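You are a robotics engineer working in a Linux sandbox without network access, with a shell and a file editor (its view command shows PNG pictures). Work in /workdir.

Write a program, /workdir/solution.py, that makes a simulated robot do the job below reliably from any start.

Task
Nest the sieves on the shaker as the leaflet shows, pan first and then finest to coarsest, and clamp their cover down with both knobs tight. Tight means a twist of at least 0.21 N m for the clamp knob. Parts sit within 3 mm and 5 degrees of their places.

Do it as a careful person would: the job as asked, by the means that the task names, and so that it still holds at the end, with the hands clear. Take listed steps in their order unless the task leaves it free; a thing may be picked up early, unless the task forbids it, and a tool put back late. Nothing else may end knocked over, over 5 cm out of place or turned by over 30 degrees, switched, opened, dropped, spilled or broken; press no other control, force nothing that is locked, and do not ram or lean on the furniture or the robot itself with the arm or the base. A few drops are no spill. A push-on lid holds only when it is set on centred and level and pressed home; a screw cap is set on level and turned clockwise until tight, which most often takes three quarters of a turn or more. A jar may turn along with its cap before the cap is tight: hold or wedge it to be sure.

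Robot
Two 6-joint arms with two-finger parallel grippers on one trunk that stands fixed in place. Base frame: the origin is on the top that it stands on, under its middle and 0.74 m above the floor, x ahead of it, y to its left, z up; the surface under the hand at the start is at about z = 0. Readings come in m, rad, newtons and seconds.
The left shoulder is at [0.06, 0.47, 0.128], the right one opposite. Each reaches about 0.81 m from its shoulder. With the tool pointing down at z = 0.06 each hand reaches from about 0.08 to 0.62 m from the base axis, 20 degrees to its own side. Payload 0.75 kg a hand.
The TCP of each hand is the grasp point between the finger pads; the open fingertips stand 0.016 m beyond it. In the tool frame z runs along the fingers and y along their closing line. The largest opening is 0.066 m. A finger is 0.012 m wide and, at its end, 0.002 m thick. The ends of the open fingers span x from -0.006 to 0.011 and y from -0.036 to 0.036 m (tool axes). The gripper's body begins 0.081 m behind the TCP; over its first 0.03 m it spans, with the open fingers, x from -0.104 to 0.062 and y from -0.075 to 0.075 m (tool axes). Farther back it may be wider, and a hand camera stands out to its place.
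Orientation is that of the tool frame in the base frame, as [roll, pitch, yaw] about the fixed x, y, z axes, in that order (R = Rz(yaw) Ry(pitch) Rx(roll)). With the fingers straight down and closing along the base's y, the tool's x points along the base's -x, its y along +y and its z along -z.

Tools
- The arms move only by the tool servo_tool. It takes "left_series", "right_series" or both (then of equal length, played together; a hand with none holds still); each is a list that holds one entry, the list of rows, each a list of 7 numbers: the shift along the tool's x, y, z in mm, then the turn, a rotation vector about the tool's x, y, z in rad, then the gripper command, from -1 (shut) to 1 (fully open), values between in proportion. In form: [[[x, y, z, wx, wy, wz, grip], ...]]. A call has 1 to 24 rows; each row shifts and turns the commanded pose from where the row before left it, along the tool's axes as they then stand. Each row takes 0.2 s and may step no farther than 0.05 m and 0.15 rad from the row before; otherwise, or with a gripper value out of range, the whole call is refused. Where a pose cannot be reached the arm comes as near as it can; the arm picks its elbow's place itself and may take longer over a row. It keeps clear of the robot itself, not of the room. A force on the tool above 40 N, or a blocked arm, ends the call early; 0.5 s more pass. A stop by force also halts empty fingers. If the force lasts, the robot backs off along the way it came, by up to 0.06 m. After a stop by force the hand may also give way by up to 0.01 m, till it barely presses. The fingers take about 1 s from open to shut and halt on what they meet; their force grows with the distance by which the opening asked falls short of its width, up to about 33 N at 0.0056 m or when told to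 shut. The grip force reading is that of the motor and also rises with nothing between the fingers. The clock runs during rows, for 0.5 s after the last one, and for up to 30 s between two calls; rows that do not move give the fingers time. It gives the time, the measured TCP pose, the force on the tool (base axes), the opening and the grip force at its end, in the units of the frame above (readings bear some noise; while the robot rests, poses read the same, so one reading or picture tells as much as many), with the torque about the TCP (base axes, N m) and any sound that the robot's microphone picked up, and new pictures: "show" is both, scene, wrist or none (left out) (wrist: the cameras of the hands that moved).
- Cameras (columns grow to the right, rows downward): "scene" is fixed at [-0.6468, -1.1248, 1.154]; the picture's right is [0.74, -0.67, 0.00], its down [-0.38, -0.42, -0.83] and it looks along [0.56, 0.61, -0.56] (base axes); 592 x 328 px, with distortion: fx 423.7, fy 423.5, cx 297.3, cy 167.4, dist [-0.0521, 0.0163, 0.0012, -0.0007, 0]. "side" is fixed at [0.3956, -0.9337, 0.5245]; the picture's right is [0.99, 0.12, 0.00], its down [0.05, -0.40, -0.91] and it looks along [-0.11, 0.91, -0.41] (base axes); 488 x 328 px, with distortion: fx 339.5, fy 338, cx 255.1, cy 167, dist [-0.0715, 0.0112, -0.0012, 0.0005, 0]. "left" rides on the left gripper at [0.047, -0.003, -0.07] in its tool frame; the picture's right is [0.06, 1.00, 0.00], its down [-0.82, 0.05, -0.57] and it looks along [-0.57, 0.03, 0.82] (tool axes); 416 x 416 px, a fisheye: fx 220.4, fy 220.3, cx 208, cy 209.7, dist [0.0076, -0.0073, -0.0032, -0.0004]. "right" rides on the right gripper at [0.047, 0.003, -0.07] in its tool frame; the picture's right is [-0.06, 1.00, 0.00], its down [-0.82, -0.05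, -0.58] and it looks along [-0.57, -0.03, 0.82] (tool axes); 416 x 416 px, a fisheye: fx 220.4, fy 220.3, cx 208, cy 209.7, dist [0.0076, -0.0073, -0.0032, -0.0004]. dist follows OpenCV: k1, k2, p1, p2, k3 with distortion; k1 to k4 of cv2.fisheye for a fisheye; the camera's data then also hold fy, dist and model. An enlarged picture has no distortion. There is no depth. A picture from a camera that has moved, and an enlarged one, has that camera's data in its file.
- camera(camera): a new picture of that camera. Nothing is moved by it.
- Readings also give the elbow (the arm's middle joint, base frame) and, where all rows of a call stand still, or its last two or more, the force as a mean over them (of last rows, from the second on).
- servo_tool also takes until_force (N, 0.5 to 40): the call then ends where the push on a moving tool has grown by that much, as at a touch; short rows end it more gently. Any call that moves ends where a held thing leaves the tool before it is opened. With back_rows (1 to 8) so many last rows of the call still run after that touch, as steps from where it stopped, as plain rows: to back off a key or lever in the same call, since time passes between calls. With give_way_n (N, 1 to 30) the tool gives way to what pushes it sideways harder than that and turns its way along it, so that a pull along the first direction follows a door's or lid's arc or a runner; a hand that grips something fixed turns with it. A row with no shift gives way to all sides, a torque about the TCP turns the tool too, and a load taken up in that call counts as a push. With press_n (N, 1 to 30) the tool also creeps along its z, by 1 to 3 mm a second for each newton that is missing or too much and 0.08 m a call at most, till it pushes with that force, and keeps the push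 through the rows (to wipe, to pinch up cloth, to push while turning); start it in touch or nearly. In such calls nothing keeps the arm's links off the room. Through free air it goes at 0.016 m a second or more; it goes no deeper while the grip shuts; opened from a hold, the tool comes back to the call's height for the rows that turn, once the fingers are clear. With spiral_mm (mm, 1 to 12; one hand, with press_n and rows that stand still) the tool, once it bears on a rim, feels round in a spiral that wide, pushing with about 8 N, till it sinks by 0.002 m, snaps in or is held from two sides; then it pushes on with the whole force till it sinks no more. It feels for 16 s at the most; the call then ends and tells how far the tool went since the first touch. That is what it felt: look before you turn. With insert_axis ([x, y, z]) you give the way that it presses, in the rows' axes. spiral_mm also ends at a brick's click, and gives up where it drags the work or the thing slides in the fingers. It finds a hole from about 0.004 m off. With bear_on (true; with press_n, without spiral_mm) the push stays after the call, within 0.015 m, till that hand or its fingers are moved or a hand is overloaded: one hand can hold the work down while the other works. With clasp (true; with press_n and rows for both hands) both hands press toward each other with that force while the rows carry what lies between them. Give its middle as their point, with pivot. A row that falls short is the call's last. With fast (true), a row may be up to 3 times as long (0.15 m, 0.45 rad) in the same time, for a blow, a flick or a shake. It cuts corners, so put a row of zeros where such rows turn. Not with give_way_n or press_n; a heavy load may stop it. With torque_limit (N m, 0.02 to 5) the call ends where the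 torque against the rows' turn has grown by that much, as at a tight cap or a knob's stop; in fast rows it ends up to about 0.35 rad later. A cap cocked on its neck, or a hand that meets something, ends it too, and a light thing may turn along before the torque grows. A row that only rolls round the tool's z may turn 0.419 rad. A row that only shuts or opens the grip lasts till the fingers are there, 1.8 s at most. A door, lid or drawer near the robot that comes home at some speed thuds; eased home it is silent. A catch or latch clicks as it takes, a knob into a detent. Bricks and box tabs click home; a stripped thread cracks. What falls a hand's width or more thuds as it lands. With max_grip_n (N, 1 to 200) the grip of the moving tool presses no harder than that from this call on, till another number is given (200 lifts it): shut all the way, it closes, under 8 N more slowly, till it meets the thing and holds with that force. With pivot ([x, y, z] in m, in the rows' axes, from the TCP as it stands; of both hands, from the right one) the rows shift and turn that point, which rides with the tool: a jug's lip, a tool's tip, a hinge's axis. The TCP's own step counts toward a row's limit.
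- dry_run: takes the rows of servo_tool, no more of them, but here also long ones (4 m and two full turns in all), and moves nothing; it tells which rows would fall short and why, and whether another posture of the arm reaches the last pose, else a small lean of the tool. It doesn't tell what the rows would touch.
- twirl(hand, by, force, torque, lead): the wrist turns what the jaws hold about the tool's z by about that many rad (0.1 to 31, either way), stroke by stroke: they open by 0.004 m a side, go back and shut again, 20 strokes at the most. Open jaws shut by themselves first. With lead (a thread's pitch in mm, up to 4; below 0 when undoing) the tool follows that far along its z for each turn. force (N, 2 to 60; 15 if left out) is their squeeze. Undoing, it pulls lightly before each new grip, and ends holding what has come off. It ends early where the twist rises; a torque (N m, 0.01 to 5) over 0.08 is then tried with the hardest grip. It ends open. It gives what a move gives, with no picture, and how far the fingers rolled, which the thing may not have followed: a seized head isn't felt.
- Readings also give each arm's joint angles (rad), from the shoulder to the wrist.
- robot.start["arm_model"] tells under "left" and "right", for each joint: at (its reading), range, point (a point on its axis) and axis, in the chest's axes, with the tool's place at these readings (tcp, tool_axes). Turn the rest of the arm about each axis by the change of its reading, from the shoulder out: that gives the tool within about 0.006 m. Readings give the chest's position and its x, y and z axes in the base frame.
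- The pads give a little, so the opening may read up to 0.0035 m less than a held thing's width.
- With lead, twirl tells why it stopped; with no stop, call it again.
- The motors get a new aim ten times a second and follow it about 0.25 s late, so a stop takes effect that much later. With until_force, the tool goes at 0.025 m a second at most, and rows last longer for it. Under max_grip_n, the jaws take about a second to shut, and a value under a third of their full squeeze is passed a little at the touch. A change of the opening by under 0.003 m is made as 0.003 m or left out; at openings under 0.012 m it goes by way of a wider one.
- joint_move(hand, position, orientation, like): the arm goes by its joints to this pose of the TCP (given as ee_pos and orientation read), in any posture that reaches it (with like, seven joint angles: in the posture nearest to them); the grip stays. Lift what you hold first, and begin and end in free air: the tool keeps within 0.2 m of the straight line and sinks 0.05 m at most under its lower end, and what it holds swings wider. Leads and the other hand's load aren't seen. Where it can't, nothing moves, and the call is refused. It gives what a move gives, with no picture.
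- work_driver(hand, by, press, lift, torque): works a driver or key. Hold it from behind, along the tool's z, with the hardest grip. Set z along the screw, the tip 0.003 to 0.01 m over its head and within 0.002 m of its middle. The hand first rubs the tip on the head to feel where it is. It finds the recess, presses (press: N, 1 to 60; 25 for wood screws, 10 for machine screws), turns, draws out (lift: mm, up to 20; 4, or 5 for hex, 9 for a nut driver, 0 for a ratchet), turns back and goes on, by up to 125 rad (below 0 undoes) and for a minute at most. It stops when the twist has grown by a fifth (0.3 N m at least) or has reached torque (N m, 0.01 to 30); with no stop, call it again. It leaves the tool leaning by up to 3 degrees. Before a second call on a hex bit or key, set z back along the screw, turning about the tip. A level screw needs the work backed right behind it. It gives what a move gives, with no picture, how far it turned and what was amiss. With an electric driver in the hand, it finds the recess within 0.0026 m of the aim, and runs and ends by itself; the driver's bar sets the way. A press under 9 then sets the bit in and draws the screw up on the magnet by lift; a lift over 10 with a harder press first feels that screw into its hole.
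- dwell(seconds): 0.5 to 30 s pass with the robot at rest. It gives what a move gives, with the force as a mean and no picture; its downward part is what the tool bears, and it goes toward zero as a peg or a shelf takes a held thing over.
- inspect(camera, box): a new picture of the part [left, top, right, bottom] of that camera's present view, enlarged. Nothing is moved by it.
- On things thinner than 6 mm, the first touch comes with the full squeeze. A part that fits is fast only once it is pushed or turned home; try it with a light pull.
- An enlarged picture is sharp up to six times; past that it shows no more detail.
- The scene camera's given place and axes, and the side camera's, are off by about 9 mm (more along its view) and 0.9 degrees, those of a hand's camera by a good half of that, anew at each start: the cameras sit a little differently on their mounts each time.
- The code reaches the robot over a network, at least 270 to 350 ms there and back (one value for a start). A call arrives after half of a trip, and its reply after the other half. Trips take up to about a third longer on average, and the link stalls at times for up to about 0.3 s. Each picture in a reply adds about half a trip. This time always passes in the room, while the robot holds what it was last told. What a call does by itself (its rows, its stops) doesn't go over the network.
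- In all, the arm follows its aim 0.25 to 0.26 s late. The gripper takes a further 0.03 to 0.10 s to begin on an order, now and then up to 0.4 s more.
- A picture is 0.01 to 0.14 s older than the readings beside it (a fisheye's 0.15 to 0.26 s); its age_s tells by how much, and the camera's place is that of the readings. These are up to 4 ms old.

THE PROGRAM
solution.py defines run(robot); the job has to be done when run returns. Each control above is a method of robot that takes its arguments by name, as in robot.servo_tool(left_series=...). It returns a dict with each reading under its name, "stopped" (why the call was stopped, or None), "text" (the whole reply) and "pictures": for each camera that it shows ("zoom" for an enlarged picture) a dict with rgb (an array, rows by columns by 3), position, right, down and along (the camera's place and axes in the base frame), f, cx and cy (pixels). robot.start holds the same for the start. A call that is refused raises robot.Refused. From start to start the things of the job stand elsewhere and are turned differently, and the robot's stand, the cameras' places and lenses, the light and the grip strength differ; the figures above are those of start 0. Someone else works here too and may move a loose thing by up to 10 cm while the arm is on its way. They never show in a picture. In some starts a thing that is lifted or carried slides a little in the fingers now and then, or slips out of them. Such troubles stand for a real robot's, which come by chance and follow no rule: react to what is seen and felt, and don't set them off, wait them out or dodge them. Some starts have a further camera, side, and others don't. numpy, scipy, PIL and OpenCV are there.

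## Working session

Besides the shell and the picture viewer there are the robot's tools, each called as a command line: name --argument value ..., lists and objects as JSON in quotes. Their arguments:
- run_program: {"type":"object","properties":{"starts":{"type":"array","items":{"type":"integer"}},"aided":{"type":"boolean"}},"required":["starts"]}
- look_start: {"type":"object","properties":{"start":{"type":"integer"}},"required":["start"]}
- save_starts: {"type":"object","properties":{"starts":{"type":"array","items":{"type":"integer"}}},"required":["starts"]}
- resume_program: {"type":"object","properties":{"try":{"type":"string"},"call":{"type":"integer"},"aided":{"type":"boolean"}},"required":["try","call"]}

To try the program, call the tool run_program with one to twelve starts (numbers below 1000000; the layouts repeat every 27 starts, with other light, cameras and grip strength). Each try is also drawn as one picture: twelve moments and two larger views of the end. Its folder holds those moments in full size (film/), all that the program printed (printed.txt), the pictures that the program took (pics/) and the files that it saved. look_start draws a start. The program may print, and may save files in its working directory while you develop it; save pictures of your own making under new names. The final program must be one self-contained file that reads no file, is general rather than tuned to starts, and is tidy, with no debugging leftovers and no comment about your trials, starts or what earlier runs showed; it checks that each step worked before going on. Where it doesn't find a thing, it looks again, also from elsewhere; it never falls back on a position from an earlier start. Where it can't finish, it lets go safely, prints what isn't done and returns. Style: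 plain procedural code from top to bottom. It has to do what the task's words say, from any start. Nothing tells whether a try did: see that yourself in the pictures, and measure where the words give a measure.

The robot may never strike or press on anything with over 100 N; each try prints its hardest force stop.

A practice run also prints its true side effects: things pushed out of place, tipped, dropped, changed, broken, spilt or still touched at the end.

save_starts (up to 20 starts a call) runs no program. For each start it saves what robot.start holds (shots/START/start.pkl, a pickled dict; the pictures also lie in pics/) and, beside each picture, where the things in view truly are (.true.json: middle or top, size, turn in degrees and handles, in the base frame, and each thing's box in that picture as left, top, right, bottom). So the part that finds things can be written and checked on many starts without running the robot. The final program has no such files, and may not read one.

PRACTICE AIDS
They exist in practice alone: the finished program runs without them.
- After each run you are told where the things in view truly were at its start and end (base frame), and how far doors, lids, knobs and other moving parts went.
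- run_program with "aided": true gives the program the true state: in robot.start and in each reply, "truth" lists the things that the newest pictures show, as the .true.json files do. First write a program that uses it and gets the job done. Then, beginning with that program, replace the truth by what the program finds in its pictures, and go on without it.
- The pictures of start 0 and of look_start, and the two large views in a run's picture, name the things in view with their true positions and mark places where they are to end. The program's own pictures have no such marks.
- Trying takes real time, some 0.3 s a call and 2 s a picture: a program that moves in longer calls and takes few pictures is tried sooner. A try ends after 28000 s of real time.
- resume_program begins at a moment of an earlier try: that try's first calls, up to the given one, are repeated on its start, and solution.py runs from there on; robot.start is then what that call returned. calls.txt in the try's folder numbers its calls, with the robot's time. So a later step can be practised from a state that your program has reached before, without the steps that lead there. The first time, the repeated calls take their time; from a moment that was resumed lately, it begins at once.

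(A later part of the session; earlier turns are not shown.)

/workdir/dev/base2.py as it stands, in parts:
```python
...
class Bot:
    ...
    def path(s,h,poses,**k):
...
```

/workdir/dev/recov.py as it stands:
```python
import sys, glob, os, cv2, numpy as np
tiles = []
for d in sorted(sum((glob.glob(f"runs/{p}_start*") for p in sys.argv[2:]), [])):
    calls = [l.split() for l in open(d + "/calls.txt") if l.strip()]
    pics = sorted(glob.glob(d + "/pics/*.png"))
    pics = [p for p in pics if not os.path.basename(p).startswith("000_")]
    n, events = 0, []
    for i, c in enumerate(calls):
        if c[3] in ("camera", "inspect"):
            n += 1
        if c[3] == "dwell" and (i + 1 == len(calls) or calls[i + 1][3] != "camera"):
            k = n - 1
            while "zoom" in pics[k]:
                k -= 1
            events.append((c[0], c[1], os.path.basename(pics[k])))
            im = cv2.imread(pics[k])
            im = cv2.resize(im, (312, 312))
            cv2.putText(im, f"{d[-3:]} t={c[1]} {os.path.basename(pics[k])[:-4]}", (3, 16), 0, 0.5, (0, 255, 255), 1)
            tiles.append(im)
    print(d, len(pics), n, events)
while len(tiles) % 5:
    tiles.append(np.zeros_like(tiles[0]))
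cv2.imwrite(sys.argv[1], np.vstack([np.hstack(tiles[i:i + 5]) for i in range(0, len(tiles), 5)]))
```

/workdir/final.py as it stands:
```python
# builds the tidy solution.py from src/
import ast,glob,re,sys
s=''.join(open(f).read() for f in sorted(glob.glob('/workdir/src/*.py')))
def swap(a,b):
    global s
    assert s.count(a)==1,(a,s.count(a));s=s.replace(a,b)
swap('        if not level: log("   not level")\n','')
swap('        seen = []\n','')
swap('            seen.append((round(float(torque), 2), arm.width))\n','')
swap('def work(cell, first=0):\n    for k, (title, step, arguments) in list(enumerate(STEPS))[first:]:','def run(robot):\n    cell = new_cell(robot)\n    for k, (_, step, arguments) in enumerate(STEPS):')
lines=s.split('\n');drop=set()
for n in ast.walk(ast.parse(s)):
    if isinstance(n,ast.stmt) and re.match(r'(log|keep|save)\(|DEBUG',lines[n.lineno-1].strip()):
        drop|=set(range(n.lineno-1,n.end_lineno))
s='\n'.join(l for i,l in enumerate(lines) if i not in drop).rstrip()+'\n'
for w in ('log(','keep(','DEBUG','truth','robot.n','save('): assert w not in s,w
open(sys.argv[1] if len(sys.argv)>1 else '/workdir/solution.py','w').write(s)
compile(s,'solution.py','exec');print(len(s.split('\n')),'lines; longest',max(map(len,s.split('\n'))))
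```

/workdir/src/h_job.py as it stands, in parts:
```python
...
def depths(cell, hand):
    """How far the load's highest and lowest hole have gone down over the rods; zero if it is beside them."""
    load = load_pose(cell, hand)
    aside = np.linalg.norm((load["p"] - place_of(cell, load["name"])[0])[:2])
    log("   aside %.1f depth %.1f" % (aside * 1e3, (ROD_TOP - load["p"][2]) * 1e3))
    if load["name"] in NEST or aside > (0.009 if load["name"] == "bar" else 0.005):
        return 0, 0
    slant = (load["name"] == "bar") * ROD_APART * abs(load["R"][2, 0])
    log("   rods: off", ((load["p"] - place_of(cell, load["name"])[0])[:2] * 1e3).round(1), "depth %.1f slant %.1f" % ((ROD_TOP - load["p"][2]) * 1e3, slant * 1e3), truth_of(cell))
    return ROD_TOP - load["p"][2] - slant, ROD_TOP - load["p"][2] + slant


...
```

```bash
cd /workdir && grep -v "      k \|rods:" runs/060_start95/log.txt | cut -c1-150 | head -120
```

```text
   load [-0.5  1.3  1.5] turn [0.5 0.3 0.7] 0.77 124 width 0.0271
   load [ 0.5  1.4 -1.2] turn [ 2.  -1.8  1.8] 0.73 124 width 0.0271
   bar [ 1.4 -0.1 -2.4] 0.64 90
   above [ 0.  -0.8  3.8]
   load [0.4 0.1 0.1] turn [-0.1 -0.9  0.4] 0.73 124 width 0.0271
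   aside 1.6 depth 2.1
   load [ 0.   0.5 -0. ] turn [ 0.1  0.7 -1. ] 0.73 124 width 0.0271
   aside 1.1 depth 2.3
   load [-0.2 -0.4 -0.3] turn [-0.2  0.1 -2.8] 0.74 120 width 0.0271
   aside 1.1 depth 2.3
   load [ 0.4 -0.   0.1] turn [ 0.3  0.1 -3. ] 0.74 124 width 0.0271
   aside 2.1 depth 2.3
   load [ 0.1  0.2 -0.3] turn [ 0.  -0.1  0.4] 0.75 124 width 0.0271
   bar [ 1.6 -0.  -2.2] 0.66 73
   above [ 0.5 -1.3  4.3]
   load [-0.4 -0.   0.1] turn [0.2 0.2 0.8] 0.75 124 width 0.0271
   aside 2.1 depth 2.5
   load [0.2 0.1 0.3] turn [-0.1 -0.1  0.4] 0.75 122 width 0.0271
   aside 0.7 depth 2.4
   load [-0.2  0.2 -0. ] turn [ 0.2  0.6 -1. ] 0.75 124 width 0.0271
   aside 4.7 depth 2.2
   load [-0.1 -0.2 -0.3] turn [-0.  -0.3  0.8] 0.76 122 width 0.0271
   aside 5.3 depth 2.6
   load [-0.1  0.   0.4] turn [-0.1 -0.2 -0.8] 0.75 124 width 0.0271
   bar [ 1.5  0.1 -2.3] 0.66 75
   above [-0.1 -0.2  2.3]
   load [ 0.2 -0.2 -0.1] turn [-0.1 -0.2  0.4] 0.75 124 width 0.0271
   aside 2.7 depth 2.3
   load [-0.   0.1 -0.2] turn [0.1 0.1 0.4] 0.75 122 width 0.0271
   aside 1.6 depth 2.4
   load [ 0.3 -0.1  0.1] turn [ 0.1  0.2 -0. ] 0.75 122 width 0.0271
   aside 1.9 depth 2.3
   load [-0.1  0.2  0.2] turn [-0.  -0.1 -0.8] 0.75 124 width 0.0271
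   aside 4.7 depth 2.0
   load [-0.3 -0.2  0.3] turn [0.  0.2 0. ] 0.75 124 width 0.0271
   bar [ 1.5  0.1 -2.2] 0.62 76
   above [0.2 0.1 2.6]
   load [ 0.1  0.2 -0.6] turn [-0.  -0.1 -0. ] 0.75 124 width 0.0271
   aside 4.2 depth 6.0
   down [ 0.4  1.5 -0.4]
   load [-1.8 -2.   1.3] turn [0.5 0.3 0.3] 0.77 120 width 0.0267
   aside 1.7 depth 12.8
   placed knob 1 [ 3.1  3.7 -4.5] lean 6.3 0.63 30
   round knob 1 [2.4 0.6 2.9] lean 2.3 0.76
knob 2 right merit 0.0213 tilt 40.0 stop [ 0.2439 -0.1108  0.    ] call 102
   hover knob 2 [ 0.5 -0.5 -1.4] 0.67 30
   load [0.9 0.5 0.2] turn [ 0.2  0.1 -0. ] 0.81 130 width 0.0281
   load [0.3 0.3 0.2] turn [0.3 0.3 1.7] 0.82 130 width 0.0281
knob 2 left merit 0.0284 tilt 35.0 stop None call 121
   hover knob 2 [ 0.3 -0.3  0.8] 0.71 30
   load [-1.2 -1.5 -0.3] turn [ 0.   0.6 -3. ] 0.86 126 width 0.0277
   load [ 0.7  0.3 -0.3] turn [-0.2 -0.2  0.7] 0.8 126 width 0.0277
   bar [ 0.4 -0.9  1. ] 0.77 73
   above [0.2 0.1 2.4]
   load [ 0.  -0.1  0.6] turn [-0.9 -0.6 -0.1] 0.78 126 width 0.0274
   aside 1.1 depth 10.0
   down [ 0.9 -0.2  0.3]
   load [-0.1 -0.7 -0.7] turn [-0.3 -0.  -0.2] 0.78 126 width 0.0274
   aside 1.6 depth 11.4
   placed knob 2 [ 0.2 -3.4 -1.5] lean 6.6 0.65 30
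```

```bash
cd /workdir && sed -i 's/(0.009 if load\["name"\] == "bar" else 0.005)/(0.009 if load["name"] == "bar" else 0.006)/' src/h_job.py && python final.py && cp solution.py final_v14.py && cp -r src src_v14 && diff final_v13.py solution.py; grep -nE "open\(|pickle|imwrite|truth|log\(|keep\(" solution.py; md5sum solution.py
```

```text
1880 lines; longest 120
1544c1544
<     """How far the load's highest and lowest hole have gone down over the rods."""
---
>     """How far the load's highest and lowest hole have gone down over the rods; zero if it is beside them."""
1546c1546,1547
<     if load["name"] in NEST or np.linalg.norm((load["p"] - place_of(cell, load["name"])[0])[:2]) > 0.009:
---
>     aside = np.linalg.norm((load["p"] - place_of(cell, load["name"])[0])[:2])
>     if load["name"] in NEST or aside > (0.009 if load["name"] == "bar" else 0.006):
1551a1553,1556
> def lift_off(cell, hand, R):
>     lower_to(cell, hand, np.append(load_pose(cell, hand)["p"][:2], ROD_TOP + 0.011), R, 0.003)
> 
> 
1569c1574
<         lower_to(cell, hand, np.append(load_pose(cell, hand)["p"][:2], ROD_TOP + 0.011), R, 0.003)
---
>         lift_off(cell, hand, R)
1592c1597,1599
<     """Slide a knob over its rod, down to where the thread begins."""
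---
>     """Slide a knob over its rod, and let go only once it is seen well down on it.
> 
>     Distances along the view are the least sure, so the last attempts aim farther and nearer."""
1595c1602
<     for trust in (0.5, 0, 1, 0.5):
---
>     for trust, farther in ((0.5, 0), (0, 0), (1, 0), (1, 0.002), (0.5, -0.002)):
1597,1598c1604,1609
<         if thread_on(cell, hand, p + trust * bar_shift(cell, view, p), R):
<             return let_go(cell, hand)
---
>         ahead = unit((p - eye(view, cell.errors[hand])[0]) * [1, 1, 0])
>         if thread_on(cell, hand, p + trust * bar_shift(cell, view, p) + farther * ahead, R):
>             measure_load(cell, hand)
>             if depths(cell, hand)[0] > 0.0065:
>                 return let_go(cell, hand)
>             lift_off(cell, hand, R)
61bbc8a20acad81051668e895d5482c3  solution.py
```

run_program --starts '[135,136,137,138,139,140,141,142,143,144,145,149]'

```text
start 135: the program ran to its end; ended at 1503 s after 707 calls; force stops 0; side effects: none; picture: runs/061_start135/film.png
truly, at the start (base frame, m): catch pan middle [0.436, -0.324, 0.015], turned 111.0 degrees; nesting sieve middle [0.239, 0.456, 0.015], turned 79.0 degrees; nesting sieve middle [0.224, -0.197, 0.015], turned 163.0 degrees; nesting sieve middle [0.428, 0.247, 0.015], turned -105.0 degrees; nesting sieve middle [0.233, -0.393, 0.015], turned 3.0 degrees; nesting sieve middle [0.201, 0.254, 0.015], turned -22.0 degrees; nest cover middle [0.466, 0.433, 0.015], turned -65.0 degrees; clamp bar middle [0.21, 0.064, 0.006], turned 113.0 degrees; clamp knob middle [0.635, -0.11, 0.011], turned -145.0 degrees; clamp knob middle [0.39, -0.17, 0.011], turned 71.0 degrees
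truly, at the end (base frame, m): catch pan middle [0.434, 0.039, 0.082], turned 159.0 degrees; nesting sieve middle [0.435, 0.04, 0.104], turned -38.0 degrees; nesting sieve middle [0.434, 0.04, 0.126], turned 76.0 degrees; nesting sieve middle [0.434, 0.04, 0.148], turned -76.0 degrees; nesting sieve middle [0.434, 0.039, 0.17], turned 105.0 degrees; nesting sieve middle [0.435, 0.04, 0.192], turned 60.0 degrees; nest cover middle [0.435, 0.041, 0.216], turned -119.0 degrees; clamp bar middle [0.435, 0.041, 0.216], turned -90.0 degrees; clamp knob middle [0.435, 0.12, 0.233], turned 85.0 degrees; clamp knob middle [0.435, -0.04, 0.233], turned 59.0 degrees; leaflet middle [0.679, 0.36, 0.133], turned -90.0 degrees
The nest is clamped and both knobs are tight.

start 136: the program ran to its end; ended at 1434 s after 697 calls; force stops 0; side effects: none; picture: runs/061_start136/film.png
truly, at the start (base frame, m): catch pan middle [0.538, -0.196, 0.015], turned 24.0 degrees; nesting sieve middle [0.226, 0.438, 0.015], turned -58.0 degrees; nesting sieve middle [0.36, -0.209, 0.015], turned -122.0 degrees; nesting sieve middle [0.465, 0.276, 0.015], turned -84.0 degrees; nesting sieve middle [0.131, -0.25, 0.015], turned -34.0 degrees; nesting sieve middle [0.238, 0.255, 0.015], turned 72.0 degrees; nest cover middle [0.456, 0.422, 0.015], turned -53.0 degrees; clamp bar middle [0.21, 0.041, 0.006], turned 101.0 degrees; clamp knob middle [0.557, -0.092, 0.011], turned 23.0 degrees; clamp knob middle [0.172, -0.121, 0.011], turned -124.0 degrees; leaflet middle [0.664, 0.349, 0.133], turned -91.0 degrees
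truly, at the end (base frame, m): catch pan middle [0.435, 0.04, 0.082], turned -8.0 degrees; nesting sieve middle [0.434, 0.04, 0.104], turned 172.0 degrees; nesting sieve middle [0.434, 0.04, 0.126], turned -162.0 degrees; nesting sieve middle [0.434, 0.04, 0.148], turned -53.0 degrees; nesting sieve middle [0.434, 0.039, 0.17], turned -172.0 degrees; nesting sieve middle [0.435, 0.04, 0.191], turned -23.0 degrees; nest cover middle [0.435, 0.04, 0.216], turned -107.0 degrees; clamp bar middle [0.434, 0.041, 0.216], turned 90.0 degrees; clamp knob middle [0.435, 0.12, 0.232], turned 147.0 degrees; clamp knob middle [0.435, -0.04, 0.233], turned 172.0 degrees; leaflet middle [0.664, 0.349, 0.133], turned -91.0 degrees
The nest is clamped and both knobs are tight.

start 137: the program ran to its end; ended at 1500 s after 710 calls; force stops 0; side effects: none; picture: runs/061_start137/film.png
truly, at the start (base frame, m): catch pan middle [0.424, -0.344, 0.015], turned 169.0 degrees; nesting sieve middle [0.215, 0.396, 0.015], turned -128.0 degrees; nesting sieve middle [0.243, -0.128, 0.015], turned -161.0 degrees; nesting sieve middle [0.422, 0.236, 0.015], turned 123.0 degrees; nesting sieve middle [0.133, -0.297, 0.015], turned 86.0 degrees; nesting sieve middle [0.162, 0.179, 0.015], turned 43.0 degrees; nest cover middle [0.412, 0.459, 0.015], turned -115.0 degrees; clamp bar middle [0.587, -0.004, 0.006], turned -101.0 degrees; clamp knob middle [0.166, -0.007, 0.011], turned -115.0 degrees; clamp knob middle [0.556, -0.169, 0.011], turned -59.0 degrees; leaflet middle [0.654, 0.342, 0.133], turned -84.0 degrees
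truly, at the end (base frame, m): catch pan middle [0.435, 0.039, 0.082], turned -132.0 degrees; nesting sieve middle [0.435, 0.04, 0.104], turned 133.0 degrees; nesting sieve middle [0.435, 0.04, 0.126], turned 136.0 degrees; nesting sieve middle [0.435, 0.041, 0.148], turned 163.0 degrees; nesting sieve middle [0.435, 0.041, 0.17], turned 17.0 degrees; nesting sieve middle [0.435, 0.041, 0.191], turned 114.0 degrees; nest cover middle [0.436, 0.04, 0.216], turned -83.0 degrees; clamp bar middle [0.434, 0.04, 0.216], turned -90.0 degrees; clamp knob middle [0.435, 0.12, 0.232], turned 32.0 degrees; clamp knob middle [0.435, -0.04, 0.233], turned -6.0 degrees; leaflet middle [0.654, 0.342, 0.133], turned -84.0 degrees
The nest is clamped and both knobs are tight.

start 138: the program ran to its end; ended at 1387 s after 688 calls; force stops 0; side effects: none; picture: runs/061_start138/film.png
truly, at the start (base frame, m): catch pan middle [0.516, -0.152, 0.015], turned 122.0 degrees; nesting sieve middle [0.233, 0.548, 0.015], turned 47.0 degrees; nesting sieve middle [0.271, -0.132, 0.015], turned 60.0 degrees; nesting sieve middle [0.378, 0.278, 0.015], turned 23.0 degrees; nesting sieve middle [0.3, -0.393, 0.015], turned -6.0 degrees; nesting sieve middle [0.203, 0.226, 0.015], turned -89.0 degrees; nest cover middle [0.426, 0.416, 0.015], turned 93.0 degrees; clamp bar middle [0.184, 0.082, 0.006], turned 144.0 degrees; clamp knob middle [0.406, -0.163, 0.011], turned -38.0 degrees; clamp knob middle [0.137, -0.149, 0.011], turned -132.0 degrees
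truly, at the end (base frame, m): catch pan middle [0.435, 0.09, 0.082], turned 164.0 degrees; nesting sieve middle [0.435, 0.089, 0.104], turned -91.0 degrees; nesting sieve middle [0.435, 0.089, 0.126], turned 153.0 degrees; nesting sieve middle [0.434, 0.089, 0.148], turned 63.0 degrees; nesting sieve middle [0.434, 0.09, 0.17], turned 87.0 degrees; nesting sieve middle [0.435, 0.09, 0.192], turned -16.0 degrees; nest cover middle [0.436, 0.09, 0.216], turned 47.0 degrees; clamp bar middle [0.434, 0.091, 0.216], turned -90.0 degrees; clamp knob middle [0.435, 0.01, 0.233], turned -56.0 degrees; clamp knob middle [0.435, 0.17, 0.233], turned -21.0 degrees; leaflet middle [0.653, 0.447, 0.133], turned -92.0 degrees
The nest is clamped and both knobs are tight.

start 139: the program ran to its end; ended at 1443 s after 706 calls; force stops 0; side effects: none; picture: runs/061_start139/film.png
truly, at the start (base frame, m): catch pan middle [0.502, -0.262, 0.015], turned 149.0 degrees; nesting sieve middle [0.233, 0.471, 0.015], turned 98.0 degrees; nesting sieve middle [0.338, -0.14, 0.015], turned 102.0 degrees; nesting sieve middle [0.437, 0.38, 0.015], turned -117.0 degrees; nesting sieve middle [0.329, -0.318, 0.015], turned -120.0 degrees; nesting sieve middle [0.246, 0.297, 0.015], turned -84.0 degrees; nest cover middle [0.396, 0.554, 0.015], turned -120.0 degrees; clamp bar middle [0.224, 0.131, 0.006], turned -22.0 degrees; clamp knob middle [0.493, -0.147, 0.011], turned 24.0 degrees; clamp knob middle [0.582, 0.05, 0.011], turned -33.0 degrees
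truly, at the end (base frame, m): catch pan middle [0.435, 0.09, 0.082], turned -139.0 degrees; nesting sieve middle [0.435, 0.09, 0.104], turned -36.0 degrees; nesting sieve middle [0.435, 0.09, 0.126], turned 172.0 degrees; nesting sieve middle [0.435, 0.09, 0.148], turned -171.0 degrees; nesting sieve middle [0.435, 0.091, 0.17], turned -52.0 degrees; nesting sieve middle [0.435, 0.09, 0.192], turned -172.0 degrees; nest cover middle [0.436, 0.09, 0.216], turned 172.0 degrees; clamp bar middle [0.434, 0.09, 0.216], turned 90.0 degrees; clamp knob middle [0.435, 0.01, 0.233], turned -6.0 degrees; clamp knob middle [0.435, 0.17, 0.232], turned 110.0 degrees; leaflet middle [0.669, 0.359, 0.133], turned -92.0 degrees
The nest is clamped and both knobs are tight.

start 140: the program ran to its end; ended at 1401 s after 671 calls; force stops 0; side effects: none; picture: runs/061_start140/film.png
truly, at the start (base frame, m): catch pan middle [0.556, -0.314, 0.015], turned 107.0 degrees; nesting sieve middle [0.25, 0.486, 0.015], turned 91.0 degrees; nesting sieve middle [0.204, -0.08, 0.015], turned 77.0 degrees; nesting sieve middle [0.413, 0.218, 0.015], turned -102.0 degrees; nesting sieve middle [0.229, -0.314, 0.015], turned -169.0 degrees; nesting sieve middle [0.212, 0.283, 0.015], turned 50.0 degrees; nest cover middle [0.459, 0.417, 0.015], turned 79.0 degrees; clamp bar middle [0.241, 0.105, 0.006], turned -131.0 degrees; clamp knob middle [0.413, -0.147, 0.011], turned 132.0 degrees; clamp knob middle [0.51, -0.195, 0.011], turned 155.0 degrees; leaflet middle [0.662, 0.384, 0.133], turned -87.0 degrees
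truly, at the end (base frame, m): catch pan middle [0.435, 0.041, 0.082], turned 162.0 degrees; nesting sieve middle [0.435, 0.041, 0.104], turned -33.0 degrees; nesting sieve middle [0.436, 0.04, 0.126], turned -119.0 degrees; nesting sieve middle [0.435, 0.04, 0.148], turned -61.0 degrees; nesting sieve middle [0.436, 0.041, 0.17], turned 97.0 degrees; nesting sieve middle [0.434, 0.041, 0.192], turned -82.0 degrees; nest cover middle [0.434, 0.042, 0.216], turned 32.0 degrees; clamp bar middle [0.434, 0.041, 0.216], turned -90.0 degrees; clamp knob middle [0.435, 0.12, 0.233], turned 72.0 degrees; clamp knob middle [0.435, -0.04, 0.233], turned -171.0 degrees; leaflet middle [0.662, 0.384, 0.133], turned -87.0 degrees
The nest is clamped and both knobs are tight.

start 141: the program ran to its end; ended at 1544 s after 720 calls; force stops 0; side effects: none; picture: runs/061_start141/film.png
truly, at the start (base frame, m): catch pan middle [0.427, -0.409, 0.015], turned -6.0 degrees; nesting sieve middle [0.136, 0.292, 0.015], turned 84.0 degrees; nesting sieve middle [0.225, -0.193, 0.015], turned -178.0 degrees; nesting sieve middle [0.462, 0.26, 0.015], turned 155.0 degrees; nesting sieve middle [0.202, -0.382, 0.015], turned -96.0 degrees; nesting sieve middle [0.292, 0.195, 0.015], turned 47.0 degrees; nest cover middle [0.437, 0.409, 0.015], turned 110.0 degrees; clamp bar middle [0.215, 0.007, 0.006], turned 35.0 degrees; clamp knob middle [0.634, -0.227, 0.011], turned -125.0 degrees; clamp knob middle [0.328, -0.147, 0.011], turned 139.0 degrees; leaflet middle [0.657, 0.424, 0.133], turned -93.0 degrees
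truly, at the end (base frame, m): catch pan middle [0.435, 0.04, 0.082], turned 75.0 degrees; nesting sieve middle [0.434, 0.041, 0.104], turned -89.0 degrees; nesting sieve middle [0.434, 0.04, 0.126], turned 91.0 degrees; nesting sieve middle [0.435, 0.04, 0.148], turned -162.0 degrees; nesting sieve middle [0.435, 0.04, 0.17], turned 43.0 degrees; nesting sieve middle [0.434, 0.04, 0.192], turned 71.0 degrees; nest cover middle [0.435, 0.041, 0.216], turned 46.0 degrees; clamp bar middle [0.434, 0.04, 0.216], turned 90.0 degrees; clamp knob middle [0.435, -0.04, 0.233], turned -149.0 degrees; clamp knob middle [0.435, 0.12, 0.232], turned -92.0 degrees; leaflet middle [0.657, 0.424, 0.133], turned -93.0 degrees
The nest is clamped and both knobs are tight.

start 142: the program ran to its end; ended at 1570 s after 738 calls; force stops 0; side effects: none; picture: runs/061_start142/film.png
truly, at the start (base frame, m): catch pan middle [0.527, -0.363, 0.015], turned -78.0 degrees; nesting sieve middle [0.248, 0.408, 0.015], turned 107.0 degrees; nesting sieve middle [0.232, -0.142, 0.015], turned 173.0 degrees; nesting sieve middle [0.468, 0.227, 0.015], turned 120.0 degrees; nesting sieve middle [0.209, -0.328, 0.015], turned 85.0 degrees; nesting sieve middle [0.254, 0.172, 0.015], turned -102.0 degrees; nest cover middle [0.421, 0.382, 0.015], turned 25.0 degrees; clamp bar middle [0.233, 0.003, 0.006], turned 13.0 degrees; clamp knob middle [0.372, -0.3, 0.011], turned 135.0 degrees; clamp knob middle [0.316, -0.294, 0.011], turned 93.0 degrees; leaflet middle [0.661, 0.361, 0.133], turned -88.0 degrees
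truly, at the end (base frame, m): catch pan middle [0.435, -0.01, 0.082], turned -17.0 degrees; nesting sieve middle [0.435, -0.01, 0.104], turned 11.0 degrees; nesting sieve middle [0.435, -0.01, 0.126], turned 106.0 degrees; nesting sieve middle [0.436, -0.01, 0.148], turned 157.0 degrees; nesting sieve middle [0.435, -0.01, 0.17], turned -159.0 degrees; nesting sieve middle [0.435, -0.01, 0.192], turned -45.0 degrees; nest cover middle [0.435, -0.009, 0.216], turned -30.0 degrees; clamp bar middle [0.434, -0.009, 0.216], turned 90.0 degrees; clamp knob middle [0.435, -0.09, 0.233], turned 30.0 degrees; clamp knob middle [0.435, 0.07, 0.233], turned -61.0 degrees; leaflet middle [0.661, 0.361, 0.133], turned -88.0 degrees
The nest is clamped and both knobs are tight.

start 143: the program ran to its end; ended at 1429 s after 652 calls; force stops 0; side effects: none; picture: runs/061_start143/film.png
truly, at the start (base frame, m): catch pan middle [0.517, -0.326, 0.015], turned 31.0 degrees; nesting sieve middle [0.24, 0.449, 0.015], turned -68.0 degrees; nesting sieve middle [0.224, -0.162, 0.015], turned 86.0 degrees; nesting sieve middle [0.382, 0.23, 0.015], turned -75.0 degrees; nesting sieve middle [0.246, -0.356, 0.015], turned -173.0 degrees; nesting sieve middle [0.206, 0.195, 0.015], turned 94.0 degrees; nest cover middle [0.461, 0.423, 0.015], turned 122.0 degrees; clamp bar middle [0.169, 0.002, 0.006], turned -49.0 degrees; clamp knob middle [0.317, 0.082, 0.011], turned 68.0 degrees; clamp knob middle [0.651, -0.089, 0.011], turned 30.0 degrees; leaflet middle [0.668, 0.367, 0.133], turned -93.0 degrees
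truly, at the end (base frame, m): catch pan middle [0.435, -0.01, 0.082], turned 90.0 degrees; nesting sieve middle [0.436, -0.01, 0.104], turned 178.0 degrees; nesting sieve middle [0.437, -0.011, 0.126], turned -3.0 degrees; nesting sieve middle [0.437, -0.01, 0.148], turned -115.0 degrees; nesting sieve middle [0.436, -0.01, 0.17], turned -83.0 degrees; nesting sieve middle [0.435, -0.01, 0.192], turned -174.0 degrees; nest cover middle [0.434, -0.01, 0.216], turned 76.0 degrees; clamp bar middle [0.434, -0.009, 0.216], turned -90.0 degrees; clamp knob middle [0.435, 0.07, 0.233], turned 168.0 degrees; clamp knob middle [0.435, -0.09, 0.233], turned 28.0 degrees; leaflet middle [0.668, 0.367, 0.133], turned -93.0 degrees
The nest is clamped and both knobs are tight.

start 144: the program ran to its end; ended at 1382 s after 673 calls; force stops 0; side effects: none; picture: runs/061_start144/film.png
truly, at the start (base frame, m): catch pan middle [0.582, -0.299, 0.015], turned 162.0 degrees; nesting sieve middle [0.232, 0.464, 0.015], turned 145.0 degrees; nesting sieve middle [0.282, -0.218, 0.015], turned 16.0 degrees; nesting sieve middle [0.405, 0.289, 0.015], turned 72.0 degrees; nesting sieve middle [0.297, -0.393, 0.015], turned 177.0 degrees; nesting sieve middle [0.239, 0.29, 0.015], turned 168.0 degrees; nest cover middle [0.474, 0.469, 0.015], turned 98.0 degrees; clamp bar middle [0.164, -0.009, 0.006], turned -108.0 degrees; clamp knob middle [0.302, 0.044, 0.011], turned -4.0 degrees; clamp knob middle [0.327, -0.06, 0.011], turned 27.0 degrees
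truly, at the end (base frame, m): catch pan middle [0.435, 0.09, 0.082], turned -149.0 degrees; nesting sieve middle [0.435, 0.09, 0.104], turned 18.0 degrees; nesting sieve middle [0.435, 0.09, 0.126], turned -77.0 degrees; nesting sieve middle [0.436, 0.09, 0.148], turned 101.0 degrees; nesting sieve middle [0.435, 0.09, 0.169], turned -99.0 degrees; nesting sieve middle [0.435, 0.089, 0.191], turned 74.0 degrees; nest cover middle [0.435, 0.089, 0.216], turned 47.0 degrees; clamp bar middle [0.434, 0.09, 0.216], turned -90.0 degrees; clamp knob middle [0.435, 0.17, 0.232], turned 93.0 degrees; clamp knob middle [0.435, 0.01, 0.233], turned -21.0 degrees; leaflet middle [0.656, 0.374, 0.133], turned -88.0 degrees
The nest is clamped and both knobs are tight.

start 145: the program ran to its end; ended at 1497 s after 696 calls; force stops 0; side effects: none; picture: runs/061_start145/film.png
truly, at the start (base frame, m): catch pan middle [0.499, -0.367, 0.015], turned -119.0 degrees; nesting sieve middle [0.225, 0.412, 0.015], turned -13.0 degrees; nesting sieve middle [0.205, -0.152, 0.015], turned 155.0 degrees; nesting sieve middle [0.394, 0.222, 0.015], turned 92.0 degrees; nesting sieve middle [0.222, -0.366, 0.015], turned -77.0 degrees; nesting sieve middle [0.157, 0.184, 0.015], turned 5.0 degrees; nest cover middle [0.47, 0.366, 0.015], turned 168.0 degrees; clamp bar middle [0.209, 0.009, 0.006], turned -145.0 degrees; clamp knob middle [0.476, -0.221, 0.011], turned 60.0 degrees; clamp knob middle [0.572, -0.089, 0.011], turned -103.0 degrees; leaflet middle [0.655, 0.378, 0.133], turned -91.0 degrees
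truly, at the end (base frame, m): catch pan middle [0.436, 0.04, 0.082], turned -135.0 degrees; nesting sieve middle [0.436, 0.04, 0.104], turned -125.0 degrees; nesting sieve middle [0.435, 0.04, 0.126], turned 64.0 degrees; nesting sieve middle [0.435, 0.04, 0.148], turned 142.0 degrees; nesting sieve middle [0.435, 0.041, 0.169], turned 30.0 degrees; nesting sieve middle [0.435, 0.041, 0.191], turned 90.0 degrees; nest cover middle [0.435, 0.04, 0.216], turned 115.0 degrees; clamp bar middle [0.434, 0.04, 0.216], turned -90.0 degrees; clamp knob middle [0.435, -0.04, 0.233], turned 49.0 degrees; clamp knob middle [0.435, 0.12, 0.232], turned 24.0 degrees; leaflet middle [0.655, 0.378, 0.133], turned -91.0 degrees
The nest is clamped and both knobs are tight.

start 149: the program ran to its end; ended at 1499 s after 715 calls; force stops 0; side effects: none; picture: runs/061_start149/film.png
truly, at the start (base frame, m): catch pan middle [0.466, -0.206, 0.015], turned -165.0 degrees; nesting sieve middle [0.281, 0.472, 0.015], turned -69.0 degrees; nesting sieve middle [0.334, -0.189, 0.015], turned -92.0 degrees; nesting sieve middle [0.402, 0.257, 0.015], turned -9.0 degrees; nesting sieve middle [0.131, -0.303, 0.015], turned 145.0 degrees; nesting sieve middle [0.26, 0.18, 0.015], turned -19.0 degrees; nest cover middle [0.442, 0.44, 0.015], turned 99.0 degrees; clamp bar middle [0.262, -0.009, 0.006], turned -120.0 degrees; clamp knob middle [0.46, -0.111, 0.011], turned -91.0 degrees; clamp knob middle [0.23, -0.161, 0.011], turned 75.0 degrees; leaflet middle [0.654, 0.446, 0.133], turned -97.0 degrees
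truly, at the end (base frame, m): catch pan middle [0.435, 0.04, 0.082], turned 120.0 degrees; nesting sieve middle [0.435, 0.04, 0.104], turned -165.0 degrees; nesting sieve middle [0.435, 0.04, 0.126], turned -145.0 degrees; nesting sieve middle [0.435, 0.04, 0.148], turned 33.0 degrees; nesting sieve middle [0.435, 0.04, 0.17], turned 80.0 degrees; nesting sieve middle [0.435, 0.04, 0.191], turned -3.0 degrees; nest cover middle [0.435, 0.041, 0.216], turned 42.0 degrees; clamp bar middle [0.434, 0.04, 0.216], turned -90.0 degrees; clamp knob middle [0.435, 0.12, 0.232], turned -30.0 degrees; clamp knob middle [0.435, -0.04, 0.233], turned 27.0 degrees; leaflet middle [0.654, 0.446, 0.133], turned -97.0 degrees
The nest is clamped and both knobs are tight.
```

```bash
cd /workdir && md5sum solution.py runs/061_start149/solution.py && python dev/recov.py recov_061.png 061 && python - <<'EOF'
import glob, cv2, numpy as np
tiles = []
for d in sorted(glob.glob("runs/061_*")):
    im = cv2.imread(sorted(glob.glob(d + "/film/*.png"))[-1])
    im = cv2.resize(im, (520, 288))
    cv2.putText(im, d[-3:], (3, 18), 0, 0.6, (0, 255, 255), 2)
    tiles.append(im)
cv2.imwrite("ends_061.png", np.vstack([np.hstack(tiles[i:i + 3]) for i in range(0, 12, 3)]))
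EOF
```

```text
61bbc8a20acad81051668e895d5482c3  solution.py
61bbc8a20acad81051668e895d5482c3  runs/061_start149/solution.py
runs/061_start135 130 130 []
runs/061_start136 129 129 [('230', '446.3', '267_left.png')]
runs/061_start137 130 130 []
runs/061_start138 125 125 []
runs/061_start139 129 129 [('107', '242.6', '131_right.png')]
runs/061_start140 125 125 []
runs/061_start141 129 129 [('90', '193.4', '111_right.png'), ('111', '238.5', '134_right.png'), ('247', '510.0', '284_right.png')]
runs/061_start142 137 137 [('407', '790.8', '454_left.png')]
runs/061_start143 118 118 []
runs/061_start144 130 130 []
runs/061_start145 130 130 [('88', '194.5', '109_right.png')]
runs/061_start149 131 131 []
```

View /workdir/recov_061.png

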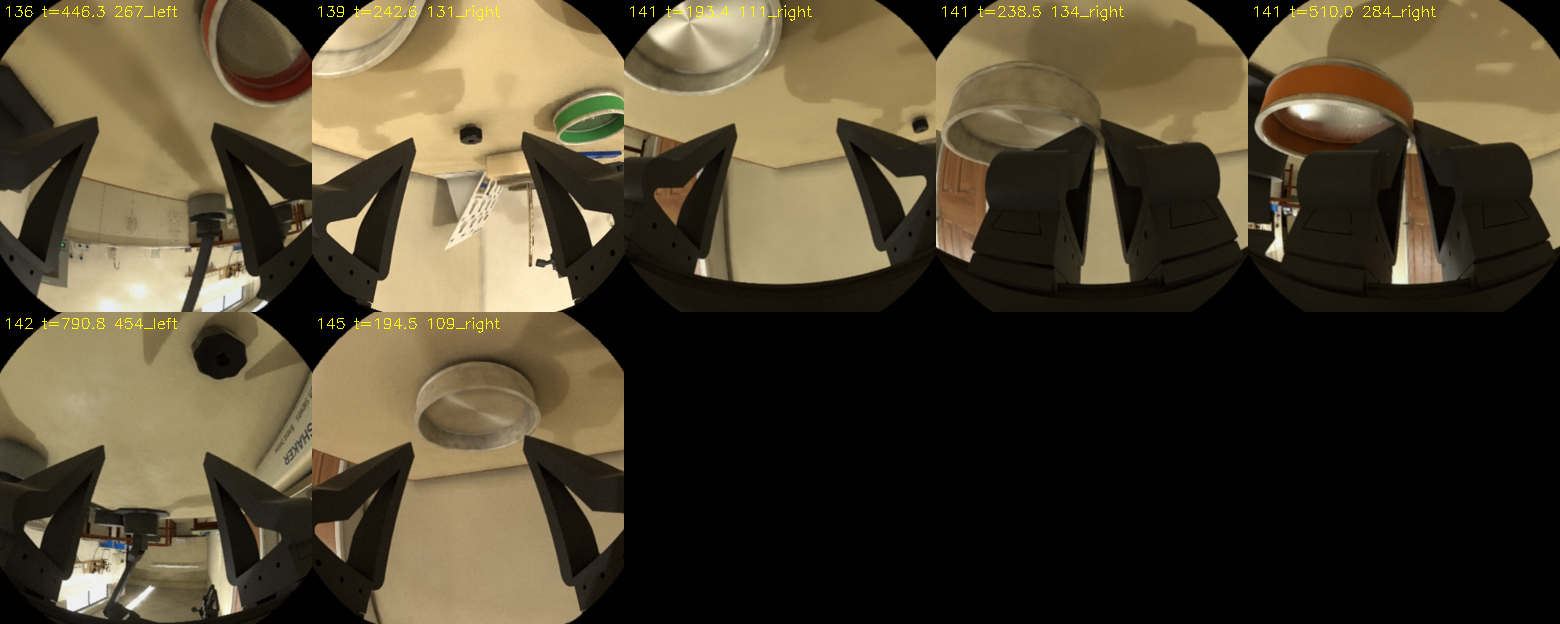

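View /workdir/ends_061.png

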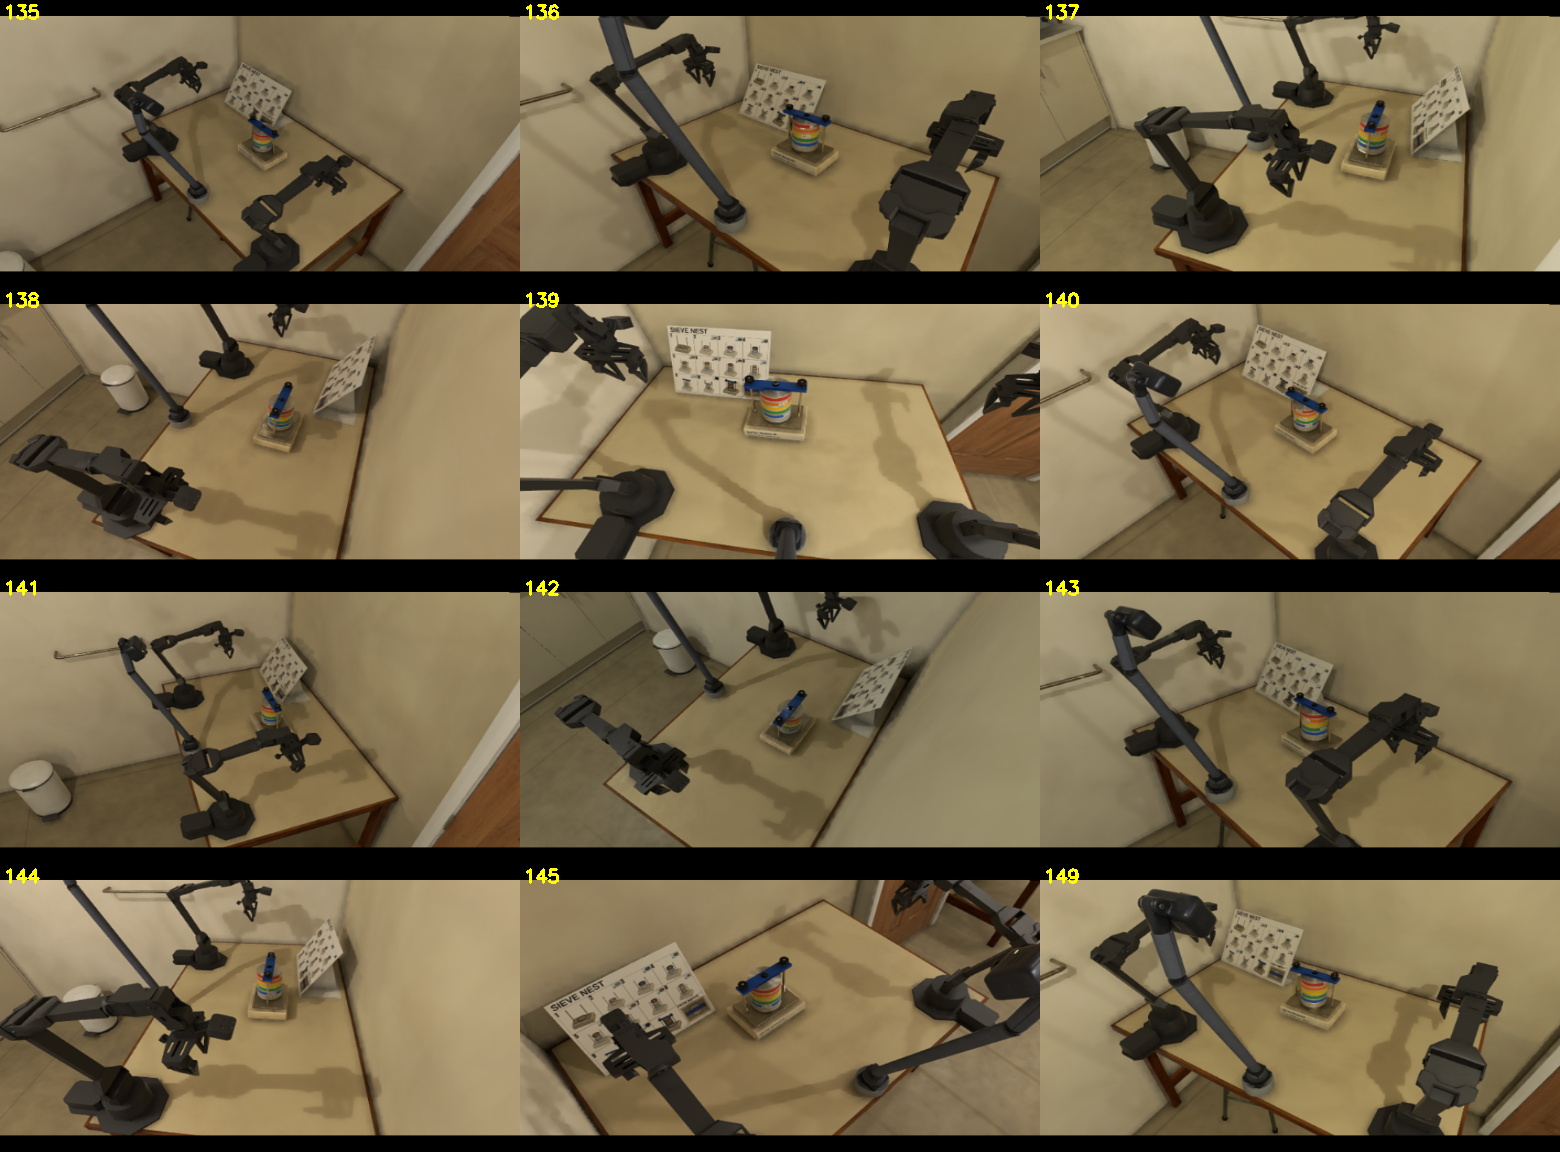

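```bash
cd /workdir && sed -n '108,118p;244,254p' runs/061_start141/calls.txt | tr '\n' ';'; python - <<'EOF'
import glob, os, cv2, numpy as np
rows = []
for d, name in (("061_start141", "134_right"), ("061_start141", "284_right"), ("061_start142", "454_left")):
    pics = [p for p in sorted(glob.glob(f"runs/{d}/pics/*.png")) if "zoom" not in p]
    k = [os.path.basename(p)[:-4] for p in pics].index(name)
    row = []
    for p in pics[k - 2:k + 3]:
        im = cv2.resize(cv2.imread(p), (312, 312))
        cv2.putText(im, d[-3:] + " " + os.path.basename(p)[:-4], (3, 16), 0, 0.5, (0, 255, 255), 1)
        row.append(im)
    rows.append(np.hstack(row))
cv2.imwrite("recov_detail2.png", np.vstack(rows))
EOF
```

```text
108 231.2 s dwell;109 231.6 s camera;110 236.6 s servo_tool;111 238.5 s dwell;112 240.0 s servo_tool;113 241.1 s joint_move;114 243.2 s servo_tool;115 246.0 s servo_tool;116 247.3 s dwell;117 247.7 s camera;118 253.7 s servo_tool;244 502.6 s dwell;245 502.9 s camera;246 508.1 s servo_tool;247 510.0 s dwell;248 511.8 s servo_tool;249 512.9 s joint_move;250 515.1 s servo_tool;251 517.6 s servo_tool;252 519.0 s dwell;253 519.4 s camera;254 525.4 s servo_tool;
```

View /workdir/recov_detail2.png

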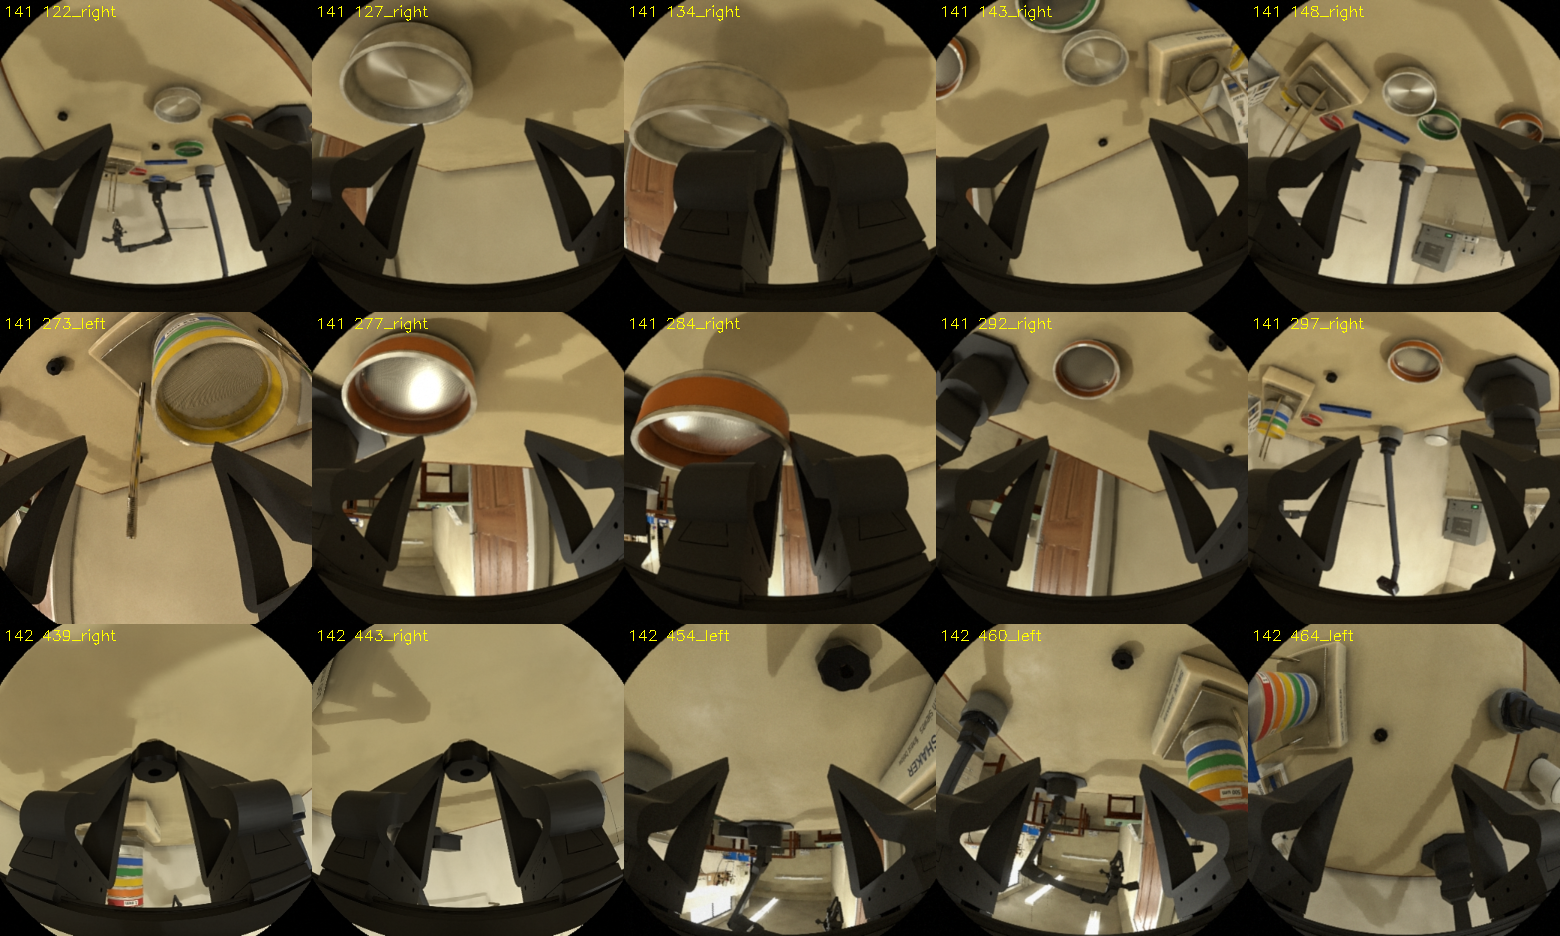

